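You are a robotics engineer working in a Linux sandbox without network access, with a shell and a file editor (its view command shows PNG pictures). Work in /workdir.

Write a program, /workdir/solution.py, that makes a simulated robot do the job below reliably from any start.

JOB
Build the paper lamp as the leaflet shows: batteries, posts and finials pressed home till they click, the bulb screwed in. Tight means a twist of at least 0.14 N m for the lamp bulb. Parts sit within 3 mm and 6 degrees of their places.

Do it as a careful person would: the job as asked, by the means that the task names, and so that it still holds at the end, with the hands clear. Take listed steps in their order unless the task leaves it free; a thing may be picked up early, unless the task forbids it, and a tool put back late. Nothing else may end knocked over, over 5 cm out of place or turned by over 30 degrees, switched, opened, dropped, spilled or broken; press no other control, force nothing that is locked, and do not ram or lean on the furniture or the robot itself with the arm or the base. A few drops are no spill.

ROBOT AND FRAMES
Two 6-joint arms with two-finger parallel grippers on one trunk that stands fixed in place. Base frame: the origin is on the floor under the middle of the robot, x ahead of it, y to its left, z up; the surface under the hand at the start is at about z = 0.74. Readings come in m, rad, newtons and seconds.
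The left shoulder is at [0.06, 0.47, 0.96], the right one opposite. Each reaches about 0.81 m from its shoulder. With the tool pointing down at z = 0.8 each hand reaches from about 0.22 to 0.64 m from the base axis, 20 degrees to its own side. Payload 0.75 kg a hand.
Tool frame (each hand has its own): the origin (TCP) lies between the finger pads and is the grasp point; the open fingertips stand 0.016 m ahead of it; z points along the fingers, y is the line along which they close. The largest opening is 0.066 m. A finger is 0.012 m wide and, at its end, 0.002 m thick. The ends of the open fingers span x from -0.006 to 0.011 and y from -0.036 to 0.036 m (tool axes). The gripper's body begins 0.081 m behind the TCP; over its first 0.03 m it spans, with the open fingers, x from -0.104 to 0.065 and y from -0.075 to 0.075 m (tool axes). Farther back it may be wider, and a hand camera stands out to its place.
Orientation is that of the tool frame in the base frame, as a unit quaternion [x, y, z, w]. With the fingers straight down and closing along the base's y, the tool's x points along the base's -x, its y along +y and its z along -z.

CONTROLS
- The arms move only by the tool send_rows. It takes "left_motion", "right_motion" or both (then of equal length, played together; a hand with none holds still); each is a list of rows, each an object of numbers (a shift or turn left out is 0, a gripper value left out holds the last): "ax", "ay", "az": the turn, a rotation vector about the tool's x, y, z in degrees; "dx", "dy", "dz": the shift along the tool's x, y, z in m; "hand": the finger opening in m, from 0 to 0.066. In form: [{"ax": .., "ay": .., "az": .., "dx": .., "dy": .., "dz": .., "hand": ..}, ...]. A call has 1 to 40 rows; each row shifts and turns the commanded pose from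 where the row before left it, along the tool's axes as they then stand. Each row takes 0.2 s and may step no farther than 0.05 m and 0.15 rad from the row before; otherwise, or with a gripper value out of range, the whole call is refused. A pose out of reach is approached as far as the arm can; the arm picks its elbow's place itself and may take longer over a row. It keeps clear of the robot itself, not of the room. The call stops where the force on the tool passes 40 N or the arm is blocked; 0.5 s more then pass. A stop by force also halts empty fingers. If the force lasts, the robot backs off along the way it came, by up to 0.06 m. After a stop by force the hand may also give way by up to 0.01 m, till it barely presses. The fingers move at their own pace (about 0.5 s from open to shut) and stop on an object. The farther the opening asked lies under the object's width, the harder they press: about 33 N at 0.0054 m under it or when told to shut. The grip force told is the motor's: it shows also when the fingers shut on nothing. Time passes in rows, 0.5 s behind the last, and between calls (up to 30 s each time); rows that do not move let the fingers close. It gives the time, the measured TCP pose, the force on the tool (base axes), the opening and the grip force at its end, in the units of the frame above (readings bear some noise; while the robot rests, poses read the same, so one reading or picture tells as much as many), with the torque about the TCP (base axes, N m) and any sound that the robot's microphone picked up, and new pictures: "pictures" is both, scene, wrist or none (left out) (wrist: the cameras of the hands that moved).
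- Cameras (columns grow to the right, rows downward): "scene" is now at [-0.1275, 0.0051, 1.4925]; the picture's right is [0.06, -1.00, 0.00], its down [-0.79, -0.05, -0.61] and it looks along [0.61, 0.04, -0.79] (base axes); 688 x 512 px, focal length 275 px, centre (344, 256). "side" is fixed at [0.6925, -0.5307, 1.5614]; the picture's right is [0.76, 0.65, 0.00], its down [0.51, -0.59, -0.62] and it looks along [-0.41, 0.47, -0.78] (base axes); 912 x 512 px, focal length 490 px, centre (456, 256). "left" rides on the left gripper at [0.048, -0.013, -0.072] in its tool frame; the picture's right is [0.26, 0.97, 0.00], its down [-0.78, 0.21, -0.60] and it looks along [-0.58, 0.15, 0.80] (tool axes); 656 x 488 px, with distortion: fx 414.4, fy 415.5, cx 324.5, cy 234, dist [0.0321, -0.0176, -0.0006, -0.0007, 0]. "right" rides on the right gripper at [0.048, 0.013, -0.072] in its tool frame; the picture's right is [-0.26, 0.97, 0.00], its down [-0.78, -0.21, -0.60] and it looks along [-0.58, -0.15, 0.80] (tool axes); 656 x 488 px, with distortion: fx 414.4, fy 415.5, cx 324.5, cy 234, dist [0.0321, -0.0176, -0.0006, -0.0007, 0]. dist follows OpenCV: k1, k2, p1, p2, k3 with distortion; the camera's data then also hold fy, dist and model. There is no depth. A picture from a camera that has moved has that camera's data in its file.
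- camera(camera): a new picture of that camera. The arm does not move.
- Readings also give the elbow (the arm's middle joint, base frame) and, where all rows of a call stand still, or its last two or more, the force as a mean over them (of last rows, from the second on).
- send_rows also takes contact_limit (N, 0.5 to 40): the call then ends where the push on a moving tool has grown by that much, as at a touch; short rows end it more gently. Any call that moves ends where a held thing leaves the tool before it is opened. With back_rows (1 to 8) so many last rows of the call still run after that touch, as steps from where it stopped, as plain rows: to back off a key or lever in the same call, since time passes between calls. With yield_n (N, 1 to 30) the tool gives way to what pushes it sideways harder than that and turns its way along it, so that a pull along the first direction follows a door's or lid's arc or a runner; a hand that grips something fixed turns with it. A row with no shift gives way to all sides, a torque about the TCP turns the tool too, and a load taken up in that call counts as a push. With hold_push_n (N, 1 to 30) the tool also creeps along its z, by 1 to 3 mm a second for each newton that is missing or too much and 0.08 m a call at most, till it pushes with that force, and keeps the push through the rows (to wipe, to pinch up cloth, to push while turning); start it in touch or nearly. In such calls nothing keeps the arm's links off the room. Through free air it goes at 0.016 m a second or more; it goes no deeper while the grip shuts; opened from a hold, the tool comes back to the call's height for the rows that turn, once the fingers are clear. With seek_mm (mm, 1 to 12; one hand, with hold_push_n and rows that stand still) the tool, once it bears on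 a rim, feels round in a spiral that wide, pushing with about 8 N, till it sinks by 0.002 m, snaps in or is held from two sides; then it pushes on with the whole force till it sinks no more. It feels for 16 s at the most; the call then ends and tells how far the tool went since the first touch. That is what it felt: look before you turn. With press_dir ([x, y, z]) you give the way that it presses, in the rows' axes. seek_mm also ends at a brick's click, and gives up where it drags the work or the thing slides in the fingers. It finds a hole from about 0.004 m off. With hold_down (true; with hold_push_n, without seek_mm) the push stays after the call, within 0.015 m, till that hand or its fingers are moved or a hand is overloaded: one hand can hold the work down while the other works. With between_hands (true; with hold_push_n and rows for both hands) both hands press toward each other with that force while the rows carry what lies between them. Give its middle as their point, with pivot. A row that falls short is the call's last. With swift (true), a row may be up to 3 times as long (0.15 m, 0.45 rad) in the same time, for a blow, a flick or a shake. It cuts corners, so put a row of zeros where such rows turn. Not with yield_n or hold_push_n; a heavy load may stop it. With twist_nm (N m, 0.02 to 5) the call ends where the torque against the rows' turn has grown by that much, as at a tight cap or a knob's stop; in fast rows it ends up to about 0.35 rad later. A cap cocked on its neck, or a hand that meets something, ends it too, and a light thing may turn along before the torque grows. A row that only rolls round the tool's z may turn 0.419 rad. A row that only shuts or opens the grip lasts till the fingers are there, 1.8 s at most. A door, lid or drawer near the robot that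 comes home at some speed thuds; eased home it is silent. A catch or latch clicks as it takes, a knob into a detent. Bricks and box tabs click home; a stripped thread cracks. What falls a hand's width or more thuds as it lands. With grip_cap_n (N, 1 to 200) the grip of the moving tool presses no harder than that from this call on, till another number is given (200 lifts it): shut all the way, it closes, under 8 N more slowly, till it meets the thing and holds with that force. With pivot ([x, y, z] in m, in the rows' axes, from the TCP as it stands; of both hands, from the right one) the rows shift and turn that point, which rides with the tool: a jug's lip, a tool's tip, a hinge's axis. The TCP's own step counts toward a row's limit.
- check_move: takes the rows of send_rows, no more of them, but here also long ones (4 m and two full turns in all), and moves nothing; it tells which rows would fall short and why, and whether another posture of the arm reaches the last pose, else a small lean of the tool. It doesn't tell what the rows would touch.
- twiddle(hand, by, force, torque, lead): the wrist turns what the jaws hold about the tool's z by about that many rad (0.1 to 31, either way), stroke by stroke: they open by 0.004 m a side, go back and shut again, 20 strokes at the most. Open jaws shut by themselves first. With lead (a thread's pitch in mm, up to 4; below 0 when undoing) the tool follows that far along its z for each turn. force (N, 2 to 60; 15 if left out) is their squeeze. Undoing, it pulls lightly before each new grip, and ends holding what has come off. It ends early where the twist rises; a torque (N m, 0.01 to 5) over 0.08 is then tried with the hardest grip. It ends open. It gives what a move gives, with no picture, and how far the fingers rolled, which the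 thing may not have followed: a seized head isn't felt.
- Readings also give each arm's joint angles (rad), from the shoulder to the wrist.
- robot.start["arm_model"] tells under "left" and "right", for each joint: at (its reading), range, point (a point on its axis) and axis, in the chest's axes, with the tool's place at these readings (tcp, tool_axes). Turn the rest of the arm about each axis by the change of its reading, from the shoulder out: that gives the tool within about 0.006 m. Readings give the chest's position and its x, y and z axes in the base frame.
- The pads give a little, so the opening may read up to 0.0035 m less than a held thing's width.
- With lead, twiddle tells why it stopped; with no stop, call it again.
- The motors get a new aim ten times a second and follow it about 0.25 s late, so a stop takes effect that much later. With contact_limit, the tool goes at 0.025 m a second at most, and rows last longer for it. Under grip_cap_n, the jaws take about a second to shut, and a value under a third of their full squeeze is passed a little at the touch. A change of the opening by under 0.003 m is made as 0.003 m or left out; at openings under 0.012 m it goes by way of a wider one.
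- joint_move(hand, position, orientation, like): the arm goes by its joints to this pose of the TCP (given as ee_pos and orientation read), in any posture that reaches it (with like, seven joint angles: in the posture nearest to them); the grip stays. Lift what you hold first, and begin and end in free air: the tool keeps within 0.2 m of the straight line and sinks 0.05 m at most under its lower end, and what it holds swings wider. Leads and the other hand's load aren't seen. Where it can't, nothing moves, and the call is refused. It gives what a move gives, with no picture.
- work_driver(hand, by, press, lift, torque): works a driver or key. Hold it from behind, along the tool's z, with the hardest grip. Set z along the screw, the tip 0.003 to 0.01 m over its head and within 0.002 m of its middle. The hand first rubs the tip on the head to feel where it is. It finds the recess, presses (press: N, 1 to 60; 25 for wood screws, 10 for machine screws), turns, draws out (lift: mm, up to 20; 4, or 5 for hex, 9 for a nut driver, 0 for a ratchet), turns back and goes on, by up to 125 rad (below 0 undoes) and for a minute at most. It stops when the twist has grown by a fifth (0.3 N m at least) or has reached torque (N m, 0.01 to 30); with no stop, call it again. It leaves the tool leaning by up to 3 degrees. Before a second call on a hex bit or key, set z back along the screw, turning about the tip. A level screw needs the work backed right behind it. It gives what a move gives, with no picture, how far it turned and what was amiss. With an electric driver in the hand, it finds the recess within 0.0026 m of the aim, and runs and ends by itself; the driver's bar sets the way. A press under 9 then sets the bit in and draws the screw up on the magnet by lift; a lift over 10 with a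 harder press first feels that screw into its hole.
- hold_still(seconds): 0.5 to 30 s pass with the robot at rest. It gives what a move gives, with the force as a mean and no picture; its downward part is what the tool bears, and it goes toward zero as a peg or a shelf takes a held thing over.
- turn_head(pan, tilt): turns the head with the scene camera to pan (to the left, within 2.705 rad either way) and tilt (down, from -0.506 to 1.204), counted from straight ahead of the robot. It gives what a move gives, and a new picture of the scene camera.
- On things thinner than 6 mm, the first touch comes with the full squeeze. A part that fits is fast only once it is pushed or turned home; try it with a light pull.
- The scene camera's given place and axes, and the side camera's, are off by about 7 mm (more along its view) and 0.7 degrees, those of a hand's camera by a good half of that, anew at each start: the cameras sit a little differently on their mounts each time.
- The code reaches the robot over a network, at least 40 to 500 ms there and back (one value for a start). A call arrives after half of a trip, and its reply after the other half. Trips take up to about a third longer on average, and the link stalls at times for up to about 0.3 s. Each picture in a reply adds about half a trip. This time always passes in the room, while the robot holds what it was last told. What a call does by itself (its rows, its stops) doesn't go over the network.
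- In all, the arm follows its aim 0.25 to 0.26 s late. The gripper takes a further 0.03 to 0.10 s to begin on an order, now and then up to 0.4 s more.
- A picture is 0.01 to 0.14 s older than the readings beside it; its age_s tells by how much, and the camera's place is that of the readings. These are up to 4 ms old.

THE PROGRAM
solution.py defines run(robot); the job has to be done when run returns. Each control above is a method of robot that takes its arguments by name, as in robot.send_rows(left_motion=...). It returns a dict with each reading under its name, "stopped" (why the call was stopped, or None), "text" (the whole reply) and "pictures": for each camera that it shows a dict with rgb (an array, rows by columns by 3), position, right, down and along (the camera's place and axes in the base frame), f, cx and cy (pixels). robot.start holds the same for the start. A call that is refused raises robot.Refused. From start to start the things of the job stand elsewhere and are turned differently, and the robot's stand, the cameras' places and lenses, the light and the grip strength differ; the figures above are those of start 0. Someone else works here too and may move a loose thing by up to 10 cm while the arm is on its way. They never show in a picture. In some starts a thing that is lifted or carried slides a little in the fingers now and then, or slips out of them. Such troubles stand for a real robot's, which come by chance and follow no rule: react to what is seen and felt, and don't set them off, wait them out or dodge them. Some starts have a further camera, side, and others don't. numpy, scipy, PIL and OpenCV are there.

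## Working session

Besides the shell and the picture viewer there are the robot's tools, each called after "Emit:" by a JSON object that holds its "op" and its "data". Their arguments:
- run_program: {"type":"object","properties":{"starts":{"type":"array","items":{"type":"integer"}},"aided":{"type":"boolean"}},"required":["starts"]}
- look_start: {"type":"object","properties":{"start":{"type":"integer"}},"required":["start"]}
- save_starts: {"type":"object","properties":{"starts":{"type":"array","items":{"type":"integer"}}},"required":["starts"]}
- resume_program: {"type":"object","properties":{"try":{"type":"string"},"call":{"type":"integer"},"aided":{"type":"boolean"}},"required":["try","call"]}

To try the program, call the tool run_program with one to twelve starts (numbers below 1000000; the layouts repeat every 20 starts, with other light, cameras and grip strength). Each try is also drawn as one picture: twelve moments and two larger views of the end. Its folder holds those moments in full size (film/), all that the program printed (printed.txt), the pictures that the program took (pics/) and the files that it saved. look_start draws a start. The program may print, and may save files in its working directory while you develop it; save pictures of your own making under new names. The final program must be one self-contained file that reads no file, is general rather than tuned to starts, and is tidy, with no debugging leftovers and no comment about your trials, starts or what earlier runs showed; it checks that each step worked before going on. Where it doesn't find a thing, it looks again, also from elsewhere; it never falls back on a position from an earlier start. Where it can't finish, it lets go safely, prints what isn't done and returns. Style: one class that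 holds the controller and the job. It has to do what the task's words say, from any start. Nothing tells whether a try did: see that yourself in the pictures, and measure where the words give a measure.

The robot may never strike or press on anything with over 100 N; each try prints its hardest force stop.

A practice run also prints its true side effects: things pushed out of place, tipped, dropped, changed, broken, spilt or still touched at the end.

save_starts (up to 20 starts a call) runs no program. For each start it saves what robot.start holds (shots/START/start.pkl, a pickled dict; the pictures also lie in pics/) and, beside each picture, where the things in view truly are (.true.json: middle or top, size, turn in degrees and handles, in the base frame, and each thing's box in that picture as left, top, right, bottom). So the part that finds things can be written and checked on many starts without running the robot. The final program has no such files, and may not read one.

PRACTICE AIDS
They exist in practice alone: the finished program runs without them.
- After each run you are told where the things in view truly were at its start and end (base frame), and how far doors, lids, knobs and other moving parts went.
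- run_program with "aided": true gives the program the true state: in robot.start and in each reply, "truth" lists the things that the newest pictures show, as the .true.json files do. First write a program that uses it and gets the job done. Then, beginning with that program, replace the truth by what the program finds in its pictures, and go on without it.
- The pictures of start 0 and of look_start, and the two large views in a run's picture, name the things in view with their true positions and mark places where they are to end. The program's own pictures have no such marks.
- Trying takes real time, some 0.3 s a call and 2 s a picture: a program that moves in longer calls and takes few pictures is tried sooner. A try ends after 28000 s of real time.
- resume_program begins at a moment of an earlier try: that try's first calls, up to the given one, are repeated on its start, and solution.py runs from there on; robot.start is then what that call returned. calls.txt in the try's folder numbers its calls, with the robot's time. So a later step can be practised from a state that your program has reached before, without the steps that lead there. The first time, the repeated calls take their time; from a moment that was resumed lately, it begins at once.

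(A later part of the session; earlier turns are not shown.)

Emit:
{"op": "run_program", "data": {"starts": [406,408,409,410,411,412,416,417,423,427,434,442]}}

```text
start 406: the program ran to its end; ended at 1554 s after 871 calls; force stops 2, the hardest at 40 N; side effects: none; picture: runs/026_start406/film.png
truly, at the start (base frame, m): paper panel middle [0.33, -0.098, 0.816], turned 0.0 degrees; paper panel middle [0.33, -0.158, 0.816], turned 0.0 degrees; paper panel middle [0.33, -0.218, 0.816], turned 0.0 degrees; paper panel middle [0.33, -0.278, 0.816], turned 0.0 degrees; top frame middle [0.49, 0.27, 0.767], turned -90.0 degrees; lamp roof middle [0.5, -0.14, 0.771], turned -90.0 degrees; lamp battery middle [0.355, 0.134, 0.756], turned 36.0 degrees; lamp battery middle [0.286, -0.052, 0.756], turned -73.0 degrees; lamp bulb middle [0.334, 0.02, 0.765], turned 21.0 degrees; corner post middle [0.335, 0.2, 0.837], turned -90.0 degrees; brass finial middle [0.529, -0.216, 0.759], turned 124.0 degrees; corner post middle [0.335, 0.265, 0.837], turned -90.0 degrees; brass finial middle [0.576, -0.237, 0.759], turned -14.0 degrees; corner post middle [0.335, 0.33, 0.837], turned -90.0 degrees; brass finial middle [0.476, -0.212, 0.759], turned -84.0 degrees; corner post middle [0.335, 0.395, 0.837], turned -90.0 degrees
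truly, at the end (base frame, m): paper panel middle [0.548, 0.051, 0.846], turned -91.0 degrees; paper panel middle [0.488, -0.01, 0.846], turned 0.0 degrees; paper panel middle [0.428, 0.05, 0.846], turned -90.0 degrees; paper panel middle [0.488, 0.11, 0.846], turned 0.0 degrees; top frame middle [0.489, 0.051, 0.92], turned 180.0 degrees; lamp roof middle [0.489, 0.052, 0.941], turned -90.0 degrees; lamp battery middle [0.527, 0.032, 0.784], turned 150.0 degrees; lamp battery middle [0.527, 0.068, 0.784], turned 139.0 degrees; corner post middle [0.429, 0.111, 0.85], turned 90.0 degrees; brass finial middle [0.429, 0.111, 0.937], turned 96.0 degrees; corner post middle [0.428, -0.009, 0.85], turned 0.0 degrees; brass finial middle [0.428, -0.009, 0.937], turned 0.0 degrees; corner post middle [0.549, 0.11, 0.85], turned 0.0 degrees; brass finial middle [0.548, -0.01, 0.937], turned -85.0 degrees; corner post middle [0.548, -0.01, 0.85], turned 90.0 degrees; brass finial middle [0.549, 0.11, 0.937], turned -179.0 degrees
The lamp is built.

start 408: the program ran to its end; ended at 1631 s after 1011 calls; force stops 0; side effects: none; picture: runs/026_start408/film.png
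truly, at the start (base frame, m): paper panel middle [0.33, -0.148, 0.816], turned 0.0 degrees; paper panel middle [0.33, -0.208, 0.816], turned 0.0 degrees; paper panel middle [0.33, -0.268, 0.816], turned 0.0 degrees; paper panel middle [0.33, -0.328, 0.816], turned 0.0 degrees; top frame middle [0.49, 0.22, 0.767], turned -90.0 degrees; lamp roof middle [0.5, -0.19, 0.771], turned -90.0 degrees; lamp battery middle [0.307, -0.007, 0.756], turned 5.0 degrees; lamp battery middle [0.466, -0.108, 0.756], turned 79.0 degrees; lamp bulb middle [0.358, -0.1, 0.765], turned -24.0 degrees; corner post middle [0.335, 0.15, 0.837], turned -90.0 degrees; brass finial middle [0.419, -0.29, 0.759], turned -3.0 degrees; corner post middle [0.335, 0.215, 0.837], turned -90.0 degrees; brass finial middle [0.574, -0.139, 0.759], turned -106.0 degrees; corner post middle [0.335, 0.28, 0.837], turned -90.0 degrees; brass finial middle [0.495, -0.316, 0.759], turned -69.0 degrees; corner post middle [0.335, 0.345, 0.837], turned -90.0 degrees
truly, at the end (base frame, m): paper panel middle [0.544, -0.014, 0.846], turned 73.0 degrees; paper panel middle [0.429, 0.02, 0.846], turned -107.0 degrees; paper panel middle [0.469, -0.055, 0.846], turned 163.0 degrees; paper panel middle [0.502, 0.06, 0.846], turned -17.0 degrees; top frame middle [0.486, 0.003, 0.92], turned -107.0 degrees; lamp roof middle [0.486, 0.002, 0.941], turned -17.0 degrees; lamp battery middle [0.517, -0.025, 0.784], turned -154.0 degrees; lamp battery middle [0.527, 0.009, 0.785], turned 174.0 degrees; corner post middle [0.526, -0.072, 0.85], turned -107.0 degrees; brass finial middle [0.526, -0.072, 0.937], turned -79.0 degrees; corner post middle [0.446, 0.078, 0.85], turned 74.0 degrees; brass finial middle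 [0.411, -0.037, 0.937], turned -151.0 degrees; corner post middle [0.411, -0.037, 0.85], turned 73.0 degrees; brass finial middle [0.561, 0.043, 0.937], turned -87.0 degrees; corner post middle [0.561, 0.043, 0.85], turned 73.0 degrees; brass finial middle [0.446, 0.078, 0.937], turned -14.0 degrees
Setback: the bulb lies another way round than it seemed.
The lamp is built.

start 409: the program ran to its end; ended at 1736 s after 1186 calls; force stops 2, the hardest at 40 N; side effects: none; picture: runs/026_start409/film.png
truly, at the start (base frame, m): paper panel middle [0.33, -0.148, 0.816], turned 0.0 degrees; paper panel middle [0.33, -0.208, 0.816], turned 0.0 degrees; paper panel middle [0.33, -0.268, 0.816], turned 0.0 degrees; paper panel middle [0.33, -0.328, 0.816], turned 0.0 degrees; top frame middle [0.49, 0.22, 0.767], turned -90.0 degrees; lamp roof middle [0.464, -0.208, 0.771], turned 98.0 degrees; lamp battery middle [0.285, -0.04, 0.756], turned 60.0 degrees; lamp battery middle [0.382, -0.041, 0.756], turned 4.0 degrees; lamp bulb middle [0.347, -0.12, 0.765], turned -78.0 degrees; corner post middle [0.335, 0.15, 0.837], turned -90.0 degrees; brass finial middle [0.475, -0.317, 0.759], turned 11.0 degrees; corner post middle [0.335, 0.215, 0.837], turned -90.0 degrees; brass finial middle [0.582, -0.294, 0.759], turned 131.0 degrees; corner post middle [0.335, 0.28, 0.837], turned -90.0 degrees; brass finial middle [0.422, -0.343, 0.759], turned 117.0 degrees; corner post middle [0.335, 0.345, 0.837], turned -90.0 degrees
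truly, at the end (base frame, m): paper panel middle [0.475, 0.058, 0.846], turned 15.0 degrees; paper panel middle [0.547, 0.015, 0.846], turned -75.0 degrees; paper panel middle [0.432, -0.017, 0.846], turned -76.0 degrees; paper panel middle [0.504, -0.059, 0.846], turned -165.0 degrees; top frame middle [0.489, -0.001, 0.92], turned -76.0 degrees; lamp roof middle [0.49, -0.002, 0.941], turned 104.0 degrees; lamp battery middle [0.522, 0.026, 0.784], turned -96.0 degrees; lamp battery middle [0.531, -0.009, 0.784], turned -84.0 degrees; lamp bulb middle [0.489, -0.001, 0.814], turned 14.0 degrees; corner post middle [0.563, -0.044, 0.85], turned -166.0 degrees; brass finial middle [0.563, -0.044, 0.937], turned 110.0 degrees; corner post middle [0.416, 0.042, 0.85], turned -165.0 degrees; brass finial middle [0.416, 0.042, 0.937], turned 98.0 degrees; corner post middle [0.447, -0.074, 0.85], turned 15.0 degrees; brass finial middle [0.532, 0.072, 0.937], turned 72.0 degrees; corner post middle [0.532, 0.072, 0.85], turned 15.0 degrees
Setback: the finial is not where it was.
Setback: the finial lies another way round than it seemed.
Setback: the roof does not go in.
Setback: the roof does not go in.
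Setback: the roof does not go in.
The lamp is built.

start 410: the program ran to its end; ended at 1805 s after 1083 calls; force stops 0; side effects: none; picture: runs/026_start410/film.png
truly, at the start (base frame, m): paper panel middle [0.38, -0.098, 0.816], turned 0.0 degrees; paper panel middle [0.38, -0.158, 0.816], turned 0.0 degrees; paper panel middle [0.38, -0.218, 0.816], turned 0.0 degrees; paper panel middle [0.38, -0.278, 0.816], turned 0.0 degrees; top frame middle [0.54, 0.27, 0.767], turned -90.0 degrees; lamp roof middle [0.532, -0.111, 0.771], turned 158.0 degrees; lamp battery middle [0.373, 0.013, 0.756], turned -73.0 degrees; lamp battery middle [0.41, 0.068, 0.756], turned -21.0 degrees; lamp bulb middle [0.398, -0.041, 0.765], turned 174.0 degrees; corner post middle [0.385, 0.2, 0.837], turned -90.0 degrees; brass finial middle [0.559, -0.223, 0.759], turned -52.0 degrees; corner post middle [0.385, 0.265, 0.837], turned -90.0 degrees; brass finial middle [0.507, -0.33, 0.759], turned -103.0 degrees; corner post middle [0.385, 0.33, 0.837], turned -90.0 degrees; brass finial middle [0.473, -0.209, 0.759], turned 114.0 degrees; corner post middle [0.385, 0.395, 0.837], turned -90.0 degrees
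truly, at the end (base frame, m): paper panel middle [0.581, 0.08, 0.846], turned -75.0 degrees; paper panel middle [0.508, 0.121, 0.846], turned -165.0 degrees; paper panel middle [0.54, 0.006, 0.846], turned 15.0 degrees; paper panel middle [0.466, 0.047, 0.846], turned -75.0 degrees; top frame middle [0.524, 0.064, 0.92], turned -75.0 degrees; lamp roof middle [0.524, 0.063, 0.941], turned 106.0 degrees; lamp battery middle [0.565, 0.056, 0.784], turned 167.0 degrees; lamp battery middle [0.556, 0.091, 0.784], turned 177.0 degrees; lamp bulb middle [0.524, 0.063, 0.814], turned 128.0 degrees; corner post middle [0.482, -0.01, 0.85], turned 105.0 degrees; brass finial middle [0.45, 0.106, 0.937], turned 9.0 degrees; corner post middle [0.45, 0.106, 0.85], turned -165.0 degrees; brass finial middle [0.598, 0.021, 0.937], turned -118.0 degrees; corner post middle [0.566, 0.137, 0.85], turned 16.0 degrees; brass finial middle [0.566, 0.137, 0.937], turned 85.0 degrees; corner post middle [0.598, 0.021, 0.85], turned 15.0 degrees
Setback: the battery slipped out of the jaws.
The lamp is built.

start 411: the program ran to its end; ended at 1647 s after 1082 calls; force stops 1, the hardest at 40 N; side effects: none; picture: runs/026_start411/film.png
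truly, at the start (base frame, m): paper panel middle [0.33, -0.148, 0.816], turned 0.0 degrees; paper panel middle [0.33, -0.208, 0.816], turned 0.0 degrees; paper panel middle [0.33, -0.268, 0.816], turned 0.0 degrees; paper panel middle [0.33, -0.328, 0.816], turned 0.0 degrees; top frame middle [0.49, 0.22, 0.767], turned -90.0 degrees; lamp roof middle [0.495, -0.261, 0.771], turned -93.0 degrees; lamp battery middle [0.306, -0.036, 0.756], turned 14.0 degrees; lamp battery middle [0.308, 0.084, 0.756], turned 7.0 degrees; lamp bulb middle [0.358, -0.102, 0.769], turned 128.0 degrees; corner post middle [0.335, 0.15, 0.837], turned -90.0 degrees; brass finial middle [0.355, -0.243, 0.759], turned 104.0 degrees; corner post middle [0.335, 0.215, 0.837], turned -90.0 degrees; brass finial middle [0.448, -0.351, 0.759], turned -56.0 degrees; corner post middle [0.335, 0.28, 0.837], turned -90.0 degrees; brass finial middle [0.408, -0.189, 0.759], turned 29.0 degrees; corner post middle [0.335, 0.345, 0.837], turned -90.0 degrees
truly, at the end (base frame, m): paper panel middle [0.471, 0.062, 0.846], turned 13.0 degrees; paper panel middle [0.543, 0.017, 0.846], turned -77.0 degrees; paper panel middle [0.425, -0.009, 0.846], turned -77.0 degrees; paper panel middle [0.498, -0.054, 0.846], turned -167.0 degrees; top frame middle [0.485, 0.004, 0.92], turned -77.0 degrees; lamp roof middle [0.485, 0.005, 0.941], turned 13.0 degrees; lamp battery middle [0.525, -0.005, 0.785], turned 47.0 degrees; lamp battery middle [0.517, 0.03, 0.784], turned 66.0 degrees; lamp bulb middle [0.484, 0.004, 0.814], turned -118.0 degrees; corner post middle [0.556, -0.041, 0.85], turned -167.0 degrees; brass finial middle [0.412, 0.049, 0.937], turned -137.0 degrees; corner post middle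 [0.412, 0.049, 0.85], turned -167.0 degrees; brass finial middle [0.529, 0.076, 0.937], turned -90.0 degrees; corner post middle [0.439, -0.068, 0.85], turned 13.0 degrees; brass finial middle [0.439, -0.068, 0.937], turned -61.0 degrees; corner post middle [0.529, 0.076, 0.85], turned 14.0 degrees
Setback: the battery is not where it was.
Setback: the panel is not where it was.
The lamp is built.

start 412: the program ran to its end; ended at 1590 s after 958 calls; force stops 4, the hardest at 40 N; side effects: none; picture: runs/026_start412/film.png
truly, at the start (base frame, m): paper panel middle [0.38, -0.148, 0.816], turned 0.0 degrees; paper panel middle [0.38, -0.208, 0.816], turned 0.0 degrees; paper panel middle [0.38, -0.268, 0.816], turned 0.0 degrees; paper panel middle [0.38, -0.328, 0.816], turned 0.0 degrees; top frame middle [0.54, 0.22, 0.767], turned -90.0 degrees; lamp roof middle [0.512, -0.212, 0.771], turned -87.0 degrees; lamp battery middle [0.369, -0.017, 0.756], turned -60.0 degrees; lamp battery middle [0.481, -0.105, 0.756], turned 62.0 degrees; lamp bulb middle [0.423, -0.028, 0.765], turned 55.0 degrees; corner post middle [0.385, 0.15, 0.837], turned -90.0 degrees; brass finial middle [0.484, -0.323, 0.759], turned -92.0 degrees; corner post middle [0.385, 0.215, 0.837], turned -90.0 degrees; brass finial middle [0.592, -0.384, 0.759], turned -166.0 degrees; corner post middle [0.385, 0.28, 0.837], turned -90.0 degrees; brass finial middle [0.4, -0.185, 0.759], turned 176.0 degrees; corner post middle [0.385, 0.345, 0.837], turned -90.0 degrees
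truly, at the end (base frame, m): paper panel middle [0.511, 0.064, 0.846], turned 25.0 degrees; paper panel middle [0.563, -0.044, 0.846], turned 25.0 degrees; paper panel middle [0.592, 0.035, 0.846], turned -64.0 degrees; paper panel middle [0.482, -0.016, 0.846], turned -65.0 degrees; top frame middle [0.538, 0.009, 0.92], turned -65.0 degrees; lamp roof middle [0.539, 0.009, 0.941], turned -155.0 degrees; lamp battery middle [0.564, 0.042, 0.784], turned -135.0 degrees; lamp battery middle [0.579, 0.01, 0.784], turned -144.0 degrees; lamp bulb middle [0.537, 0.01, 0.814], turned 180.0 degrees; corner post middle [0.617, -0.019, 0.85], turned -154.0 degrees; brass finial middle [0.617, -0.019, 0.937], turned -112.0 degrees; corner post middle [0.509, -0.07, 0.85], turned 115.0 degrees; brass finial middle [0.457, 0.038, 0.937], turned 144.0 degrees; corner post middle [0.457, 0.038, 0.85], turned -154.0 degrees; brass finial middle [0.509, -0.07, 0.937], turned -54.0 degrees; corner post middle [0.566, 0.089, 0.85], turned 26.0 degrees
Setback: the finial lies another way round than it seemed.
The lamp is built.

start 416: the program ran to its end; ended at 2183 s after 1077 calls; force stops 2, the hardest at 40 N; side effects: none; picture: runs/026_start416/film.png
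truly, at the start (base frame, m): paper panel middle [0.38, -0.098, 0.816], turned 0.0 degrees; paper panel middle [0.38, -0.158, 0.816], turned 0.0 degrees; paper panel middle [0.38, -0.218, 0.816], turned 0.0 degrees; paper panel middle [0.38, -0.278, 0.816], turned 0.0 degrees; top frame middle [0.54, 0.27, 0.767], turned -90.0 degrees; lamp roof middle [0.581, -0.133, 0.771], turned 101.0 degrees; lamp battery middle [0.41, 0.097, 0.756], turned 8.0 degrees; lamp battery middle [0.373, 0.165, 0.756], turned -142.0 degrees; lamp bulb middle [0.346, 0.029, 0.765], turned 130.0 degrees; corner post middle [0.385, 0.2, 0.837], turned -90.0 degrees; brass finial middle [0.461, -0.137, 0.759], turned 69.0 degrees; corner post middle [0.385, 0.265, 0.837], turned -90.0 degrees; brass finial middle [0.42, -0.357, 0.759], turned -97.0 degrees; corner post middle [0.385, 0.33, 0.837], turned -90.0 degrees; brass finial middle [0.506, -0.235, 0.759], turned -63.0 degrees; corner post middle [0.385, 0.395, 0.837], turned -90.0 degrees
truly, at the end (base frame, m): paper panel middle [0.589, 0.083, 0.846], turned -68.0 degrees; paper panel middle [0.51, 0.116, 0.846], turned 22.0 degrees; paper panel middle [0.556, 0.005, 0.846], turned 23.0 degrees; paper panel middle [0.477, 0.038, 0.846], turned -68.0 degrees; top frame middle [0.533, 0.06, 0.92], turned -68.0 degrees; lamp roof middle [0.533, 0.059, 0.941], turned 112.0 degrees; lamp battery middle [0.562, 0.091, 0.784], turned 124.0 degrees; lamp battery middle [0.576, 0.058, 0.784], turned 126.0 degrees; lamp bulb middle [0.534, 0.06, 0.814], turned 140.0 degrees; corner post middle [0.501, -0.018, 0.85], turned 113.0 degrees; brass finial middle [0.501, -0.018, 0.937], turned 120.0 degrees; corner post middle [0.455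, 0.093, 0.85], turned -158.0 degrees; brass finial middle [0.566, 0.138, 0.937], turned 46.0 degrees; corner post middle [0.566, 0.138, 0.85], turned 22.0 degrees; brass finial middle [0.612, 0.027, 0.937], turned -101.0 degrees; corner post middle [0.612, 0.027, 0.85], turned 22.0 degrees
Setback: the battery does not go down.
Setback: the base is not where it was.
Setback: the left arm was stopped.
Setback: the panel is not where it was.
Setback: the panel is not where it was.
Setback: the panel is not where it was.
Setback: the panel is not where it was.
Setback: the panel is not where it was.
Setback: the panel is not where it was.
Setback: the panel is not where it was.
Setback: the panel is not where it was.
Setback: the panel is not where it was.
Setback: the panel is not where it was.
The lamp is built.

start 417: the program ran to its end; ended at 1707 s after 1090 calls; force stops 2, the hardest at 40 N; side effects: none; picture: runs/026_start417/film.png
truly, at the start (base frame, m): paper panel middle [0.43, -0.148, 0.816], turned 0.0 degrees; paper panel middle [0.43, -0.208, 0.816], turned 0.0 degrees; paper panel middle [0.43, -0.268, 0.816], turned 0.0 degrees; paper panel middle [0.43, -0.328, 0.816], turned 0.0 degrees; top frame middle [0.59, 0.22, 0.767], turned -90.0 degrees; lamp roof middle [0.621, -0.152, 0.771], turned -173.0 degrees; lamp battery middle [0.386, -0.029, 0.756], turned 70.0 degrees; lamp battery middle [0.493, -0.054, 0.756], turned -17.0 degrees; lamp bulb middle [0.476, -0.019, 0.765], turned -35.0 degrees; corner post middle [0.435, 0.15, 0.837], turned -90.0 degrees; brass finial middle [0.523, -0.239, 0.759], turned 159.0 degrees; corner post middle [0.435, 0.215, 0.837], turned -90.0 degrees; brass finial middle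 [0.587, -0.358, 0.759], turned 51.0 degrees; corner post middle [0.435, 0.28, 0.837], turned -90.0 degrees; brass finial middle [0.521, -0.197, 0.759], turned 67.0 degrees; corner post middle [0.435, 0.345, 0.837], turned -90.0 degrees
truly, at the end (base frame, m): paper panel middle [0.595, 0.05, 0.846], turned 120.0 degrees; paper panel middle [0.513, 0.071, 0.846], turned 30.0 degrees; paper panel middle [0.574, -0.033, 0.846], turned 30.0 degrees; paper panel middle [0.491, -0.011, 0.846], turned -60.0 degrees; top frame middle [0.542, 0.02, 0.92], turned -60.0 degrees; lamp roof middle [0.543, 0.019, 0.941], turned -150.0 degrees; lamp battery middle [0.567, 0.054, 0.784], turned 168.0 degrees; lamp battery middle [0.585, 0.023, 0.785], turned -71.0 degrees; lamp bulb middle [0.543, 0.019, 0.814], turned 84.0 degrees; corner post middle [0.625, -0.003, 0.85], turned -149.0 degrees; brass finial middle [0.461, 0.042, 0.937], turned -139.0 degrees; corner post middle [0.565, 0.101, 0.85], turned -150.0 degrees; brass finial middle [0.625, -0.003, 0.937], turned 36.0 degrees; corner post middle [0.521, -0.062, 0.85], turned 120.0 degrees; brass finial middle [0.565, 0.101, 0.937], turned 169.0 degrees; corner post middle [0.461, 0.042, 0.85], turned -150.0 degrees
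Setback: the battery has turned in the jaws.
Setback: no battery is within reach.
Setback: no battery is within reach.
Setback: no battery is within reach.
Setback: no battery is within reach.
Setback: no battery is within reach.
Setback: no battery is within reach.
Setback: no battery is within reach.
Setback: the finial lies another way round than it seemed.
The lamp is built.

start 423: the program ran to its end; ended at 1657 s after 1005 calls; force stops 0; side effects: none; picture: runs/026_start423/film.png
truly, at the start (base frame, m): paper panel middle [0.38, -0.148, 0.816], turned 0.0 degrees; paper panel middle [0.38, -0.208, 0.816], turned 0.0 degrees; paper panel middle [0.38, -0.268, 0.816], turned 0.0 degrees; paper panel middle [0.38, -0.328, 0.816], turned 0.0 degrees; top frame middle [0.54, 0.22, 0.767], turned -90.0 degrees; lamp roof middle [0.512, -0.181, 0.771], turned 63.0 degrees; lamp battery middle [0.353, -0.049, 0.756], turned -47.0 degrees; lamp battery middle [0.433, -0.054, 0.756], turned 31.0 degrees; lamp bulb middle [0.346, 0.014, 0.765], turned 147.0 degrees; corner post middle [0.385, 0.15, 0.837], turned -90.0 degrees; brass finial middle [0.57, -0.348, 0.759], turned -160.0 degrees; corner post middle [0.385, 0.215, 0.837], turned -90.0 degrees; brass finial middle [0.623, -0.31, 0.759], turned 153.0 degrees; corner post middle [0.385, 0.28, 0.837], turned -90.0 degrees; brass finial middle [0.54, -0.289, 0.759], turned -13.0 degrees; corner post middle [0.385, 0.345, 0.837], turned -90.0 degrees
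truly, at the end (base frame, m): paper panel middle [0.512, 0.065, 0.846], turned 25.0 degrees; paper panel middle [0.564, -0.044, 0.846], turned 25.0 degrees; paper panel middle [0.593, 0.036, 0.846], turned -64.0 degrees; paper panel middle [0.484, -0.016, 0.846], turned -65.0 degrees; top frame middle [0.538, 0.01, 0.92], turned -65.0 degrees; lamp roof middle [0.539, 0.009, 0.941], turned 25.0 degrees; lamp battery middle [0.565, 0.043, 0.784], turned 104.0 degrees; lamp battery middle [0.58, 0.01, 0.784], turned -120.0 degrees; lamp bulb middle [0.538, 0.01, 0.814], turned -69.0 degrees; corner post middle [0.618, -0.018, 0.85], turned -155.0 degrees; brass finial middle [0.567, 0.09, 0.937], turned -162.0 degrees; corner post middle [0.566, 0.09, 0.849], turned 115.0 degrees; brass finial middle [0.458, 0.039, 0.937], turned 118.0 degrees; corner post middle [0.51, -0.07, 0.85], turned 115.0 degrees; brass finial middle [0.618, -0.018, 0.937], turned -32.0 degrees; corner post middle [0.458, 0.039, 0.85], turned 115.0 degrees
Setback: the finial lies another way round than it seemed.
The lamp is built.

start 427: the program ran to its end; ended at 1682 s after 973 calls; force stops 0; side effects: none; picture: runs/026_start427/film.png
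truly, at the start (base frame, m): paper panel middle [0.28, -0.148, 0.816], turned 0.0 degrees; paper panel middle [0.28, -0.208, 0.816], turned 0.0 degrees; paper panel middle [0.28, -0.268, 0.816], turned 0.0 degrees; paper panel middle [0.28, -0.328, 0.816], turned 0.0 degrees; top frame middle [0.44, 0.22, 0.767], turned -90.0 degrees; lamp roof middle [0.473, -0.168, 0.771], turned -171.0 degrees; lamp battery middle [0.259, -0.04, 0.756], turned -41.0 degrees; lamp battery middle [0.234, 0.034, 0.756], turned 67.0 degrees; lamp bulb middle [0.337, -0.056, 0.765], turned -14.0 degrees; corner post middle [0.285, 0.15, 0.837], turned -90.0 degrees; brass finial middle [0.417, -0.27, 0.759], turned 103.0 degrees; corner post middle [0.285, 0.215, 0.837], turned -90.0 degrees; brass finial middle [0.374, -0.361, 0.759], turned 158.0 degrees; corner post middle [0.285, 0.28, 0.837], turned -90.0 degrees; brass finial middle [0.305, -0.118, 0.759], turned 164.0 degrees; corner post middle [0.285, 0.345, 0.837], turned -90.0 degrees
truly, at the end (base frame, m): paper panel middle [0.503, -0.001, 0.846], turned 91.0 degrees; paper panel middle [0.443, -0.061, 0.846], turned -179.0 degrees; paper panel middle [0.442, 0.058, 0.846], turned 0.0 degrees; paper panel middle [0.383, -0.002, 0.846], turned -90.0 degrees; top frame middle [0.444, -0.002, 0.92], turned 1.0 degrees; lamp roof middle [0.445, -0.001, 0.941], turned -180.0 degrees; lamp battery middle [0.481, 0.016, 0.784], turned 173.0 degrees; lamp battery middle [0.481, -0.02, 0.784], turned -93.0 degrees; lamp bulb middle [0.443, -0.002, 0.814], turned -68.0 degrees; corner post middle [0.504, -0.061, 0.85], turned -89.0 degrees; brass finial middle [0.503, 0.059, 0.937], turned 73.0 degrees; corner post middle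 [0.383, 0.057, 0.85], turned 91.0 degrees; brass finial middle [0.504, -0.061, 0.937], turned 128.0 degrees; corner post middle [0.503, 0.059, 0.85], turned 1.0 degrees; brass finial middle [0.383, 0.057, 0.937], turned -119.0 degrees; corner post middle [0.384, -0.063, 0.85], turned 1.0 degrees
Setback: the roof slipped out of the jaws.
The lamp is built.

start 434: the program ran to its end; ended at 2194 s after 1201 calls; force stops 0; side effects: none; picture: runs/026_start434/film.png
truly, at the start (base frame, m): paper panel middle [0.38, -0.098, 0.816], turned 0.0 degrees; paper panel middle [0.38, -0.158, 0.816], turned 0.0 degrees; paper panel middle [0.38, -0.218, 0.816], turned 0.0 degrees; paper panel middle [0.38, -0.278, 0.816], turned 0.0 degrees; top frame middle [0.54, 0.27, 0.767], turned -90.0 degrees; lamp roof middle [0.577, -0.216, 0.771], turned 81.0 degrees; lamp battery middle [0.346, 0.149, 0.756], turned -56.0 degrees; lamp battery middle [0.412, 0.047, 0.756], turned -62.0 degrees; lamp bulb middle [0.35, -0.012, 0.765], turned 141.0 degrees; corner post middle [0.385, 0.2, 0.837], turned -90.0 degrees; brass finial middle [0.463, -0.266, 0.759], turned 112.0 degrees; corner post middle [0.385, 0.265, 0.837], turned -90.0 degrees; brass finial middle [0.48, -0.349, 0.759], turned 38.0 degrees; corner post middle [0.385, 0.33, 0.837], turned -90.0 degrees; brass finial middle [0.476, -0.192, 0.759], turned -17.0 degrees; corner post middle [0.385, 0.395, 0.837], turned -90.0 degrees
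truly, at the end (base frame, m): paper panel middle [0.596, 0.076, 0.846], turned -69.0 degrees; paper panel middle [0.561, -0.002, 0.846], turned 22.0 degrees; paper panel middle [0.483, 0.033, 0.846], turned 111.0 degrees; paper panel middle [0.518, 0.109, 0.846], turned 21.0 degrees; top frame middle [0.541, 0.055, 0.92], turned -69.0 degrees; lamp roof middle [0.54, 0.055, 0.941], turned -159.0 degrees; lamp battery middle [0.582, 0.051, 0.784], turned 124.0 degrees; lamp battery middle [0.569, 0.085, 0.784], turned 102.0 degrees; lamp bulb middle [0.54, 0.054, 0.814], turned 169.0 degrees; corner post middle [0.505, -0.024, 0.85], turned 112.0 degrees; brass finial middle [0.462, 0.088, 0.937], turned 45.0 degrees; corner post middle [0.462, 0.088, 0.85], turned -160.0 degrees; brass finial middle [0.574, 0.132, 0.937], turned 2.0 degrees; corner post middle [0.574, 0.132, 0.85], turned 21.0 degrees; brass finial middle [0.617, 0.02, 0.937], turned -84.0 degrees; corner post middle [0.617, 0.02, 0.85], turned 21.0 degrees
Setback: the panel is not where it was.
Setback: the finial lies another way round than it seemed.
Setback: the roof does not go in.
Setback: the roof does not go in.
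Setback: the roof does not go in.
The lamp is built.

start 442: the program ran to its end; ended at 1780 s after 952 calls; force stops 0; side effects: none; picture: runs/026_start442/film.png
truly, at the start (base frame, m): paper panel middle [0.33, -0.148, 0.816], turned 0.0 degrees; paper panel middle [0.33, -0.208, 0.816], turned 0.0 degrees; paper panel middle [0.33, -0.268, 0.816], turned 0.0 degrees; paper panel middle [0.33, -0.328, 0.816], turned 0.0 degrees; top frame middle [0.49, 0.22, 0.767], turned -90.0 degrees; lamp roof middle [0.455, -0.208, 0.771], turned -89.0 degrees; lamp battery middle [0.362, 0.112, 0.756], turned 50.0 degrees; lamp battery middle [0.291, 0.038, 0.756], turned -90.0 degrees; lamp bulb middle [0.367, -0.064, 0.765], turned 96.0 degrees; corner post middle [0.335, 0.15, 0.837], turned -90.0 degrees; brass finial middle [0.423, -0.335, 0.759], turned -94.0 degrees; corner post middle [0.335, 0.215, 0.837], turned -90.0 degrees; brass finial middle [0.541, -0.151, 0.759], turned 51.0 degrees; corner post middle [0.335, 0.28, 0.837], turned -90.0 degrees; brass finial middle [0.531, -0.275, 0.759], turned -89.0 degrees; corner post middle [0.335, 0.345, 0.837], turned -90.0 degrees
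truly, at the end (base frame, m): paper panel middle [0.468, 0.055, 0.846], turned 16.0 degrees; paper panel middle [0.541, 0.013, 0.846], turned -74.0 degrees; paper panel middle [0.425, -0.02, 0.846], turned -74.0 degrees; paper panel middle [0.499, -0.061, 0.846], turned -164.0 degrees; top frame middle [0.484, -0.004, 0.92], turned -74.0 degrees; lamp roof middle [0.483, -0.003, 0.941], turned -164.0 degrees; lamp battery middle [0.525, -0.01, 0.784], turned -130.0 degrees; lamp battery middle [0.515, 0.024, 0.784], turned 119.0 degrees; lamp bulb middle [0.483, -0.003, 0.814], turned -46.0 degrees; corner post middle [0.557, -0.045, 0.85], turned -164.0 degrees; brass finial middle [0.557, -0.045, 0.937], turned -154.0 degrees; corner post middle [0.409, 0.038, 0.85], turned -164.0 degrees; brass finial middle [0.442, -0.077, 0.937], turned 83.0 degrees; corner post middle [0.442, -0.077, 0.85], turned 16.0 degrees; brass finial middle [0.525, 0.071, 0.937], turned -88.0 degrees; corner post middle [0.525, 0.071, 0.85], turned 16.0 degrees
The lamp is built.
```

```bash
cd /workdir; cat tools/sl.sh; grep -nE "TAKE|STEP|SETBACK|DONE|ROOM|AGAIN|EXTRA|JUMP" runs/026_start409/dev.txt | tail -18 | cut -c1-200; grep -nE "TAKE|STEP|SETBACK|DONE|ROOM|AGAIN|EXTRA|JUMP" runs/026_start434/dev.txt | tail -16 | cut -c1-200; grep -c EXTRA runs/026*/dev.txt
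```

```text
#!/bin/bash
echo "== $1"; awk -F'[][ ]' -v a=$2 -v b=$3 '$2>=a && $2<=b' /workdir/runs/$1/dev.txt | grep -vE "CHECKPOINT${4:+|$4}" | cut -c1-190
699:[842 1321] DONE finial
701:[842 1321] TAKE finial [ 0.0117 -0.4391  0.    ] right z [ 0.9975  0.     -0.0707] at [0.001  0.     0.0114] put_in 3.671
704:[846 1333] SETBACK the finial lies another way round than it seemed
706:[846 1333] TAKE finial [ 0.01   -0.4191  0.0009] right z [ 0.9975  0.     -0.0707] at [0.001  0.     0.0114] put_in 3.957
716:[857 1352] STEP put_in right 1.849 0
736:[878 1379] DONE finial
738:[878 1379] TAKE roof [-0.0256 -0.2084  0.0001] right z [ 0.5579 -0.3221 -0.7648] at [-0.0003  0.0002  0.0329] put_in 4.223
747:[891 1403] STEP put_in right 2.11 0
838:[971 1491] SETBACK the roof does not go in
841:[971 1491] STEP put_in right -1.832 0
928:[1052 1568] SETBACK the roof does not go in
931:[1052 1568] STEP lay_down right -0.3582 
937:[1062 1592] TAKE roof [ 0.0403 -0.2497  0.0006] right z [ 0.6442  0.     -0.7648] at [-0.0003  0.      0.0329] put_in 4.895
946:[1072 1604] STEP put_in right 2.198 0
1045:[1157 1693] SETBACK the roof does not go in
1048:[1157 1693] STEP put_in right -2.409 0
1060:[1170 1708] JUMP
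1076:[1183 1722] DONE roof
743:[912 1763] TAKE finial [-0.0774 -0.3796  0.0091] right z [-0.2582 -0.9635 -0.0707] at [-0.0003 -0.001   0.0114] put_in 3.769
753:[922 1777] STEP put_in right 1.802 0
771:[942 1807] DONE finial
773:[942 1807] TAKE roof [ 0.0373 -0.2661  0.0003] right z [ 0.8415  0.     -0.5403] at [-0.0004  0.      0.0328] put_in 4.052
782:[953 1831] JUMP
785:[953 1831] STEP put_in right 1.925 0
912:[1028 1927] SETBACK the roof does not go in
915:[1028 1927] STEP put_in right -2.126 0
1025:[1098 2008] SETBACK the roof does not go in
1028:[1098 2008] STEP put_in right -6.219 0
1112:[1161 2101] SETBACK the roof does not go in
1115:[1161 2101] STEP lay_down right -0.3915 
1121:[1171 2124] TAKE roof [-0.004  -0.2503 -0.0001] right z [ 0.2027 -0.7566 -0.6216] at [-0.0001  0.0004  0.0328] put_in 4.45
1130:[1182 2149] STEP put_in right 2.391 0
1143:[1199 2180] JUMP
1147:[1199 2180] DONE roof
runs/026_start406/dev.txt:1
runs/026_start408/dev.txt:0
runs/026_start409/dev.txt:0
runs/026_start410/dev.txt:1
runs/026_start411/dev.txt:0
runs/026_start412/dev.txt:0
runs/026_start416/dev.txt:0
runs/026_start417/dev.txt:0
runs/026_start423/dev.txt:0
runs/026_start427/dev.txt:1
runs/026_start434/dev.txt:0
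runs/026_start442/dev.txt:0
```

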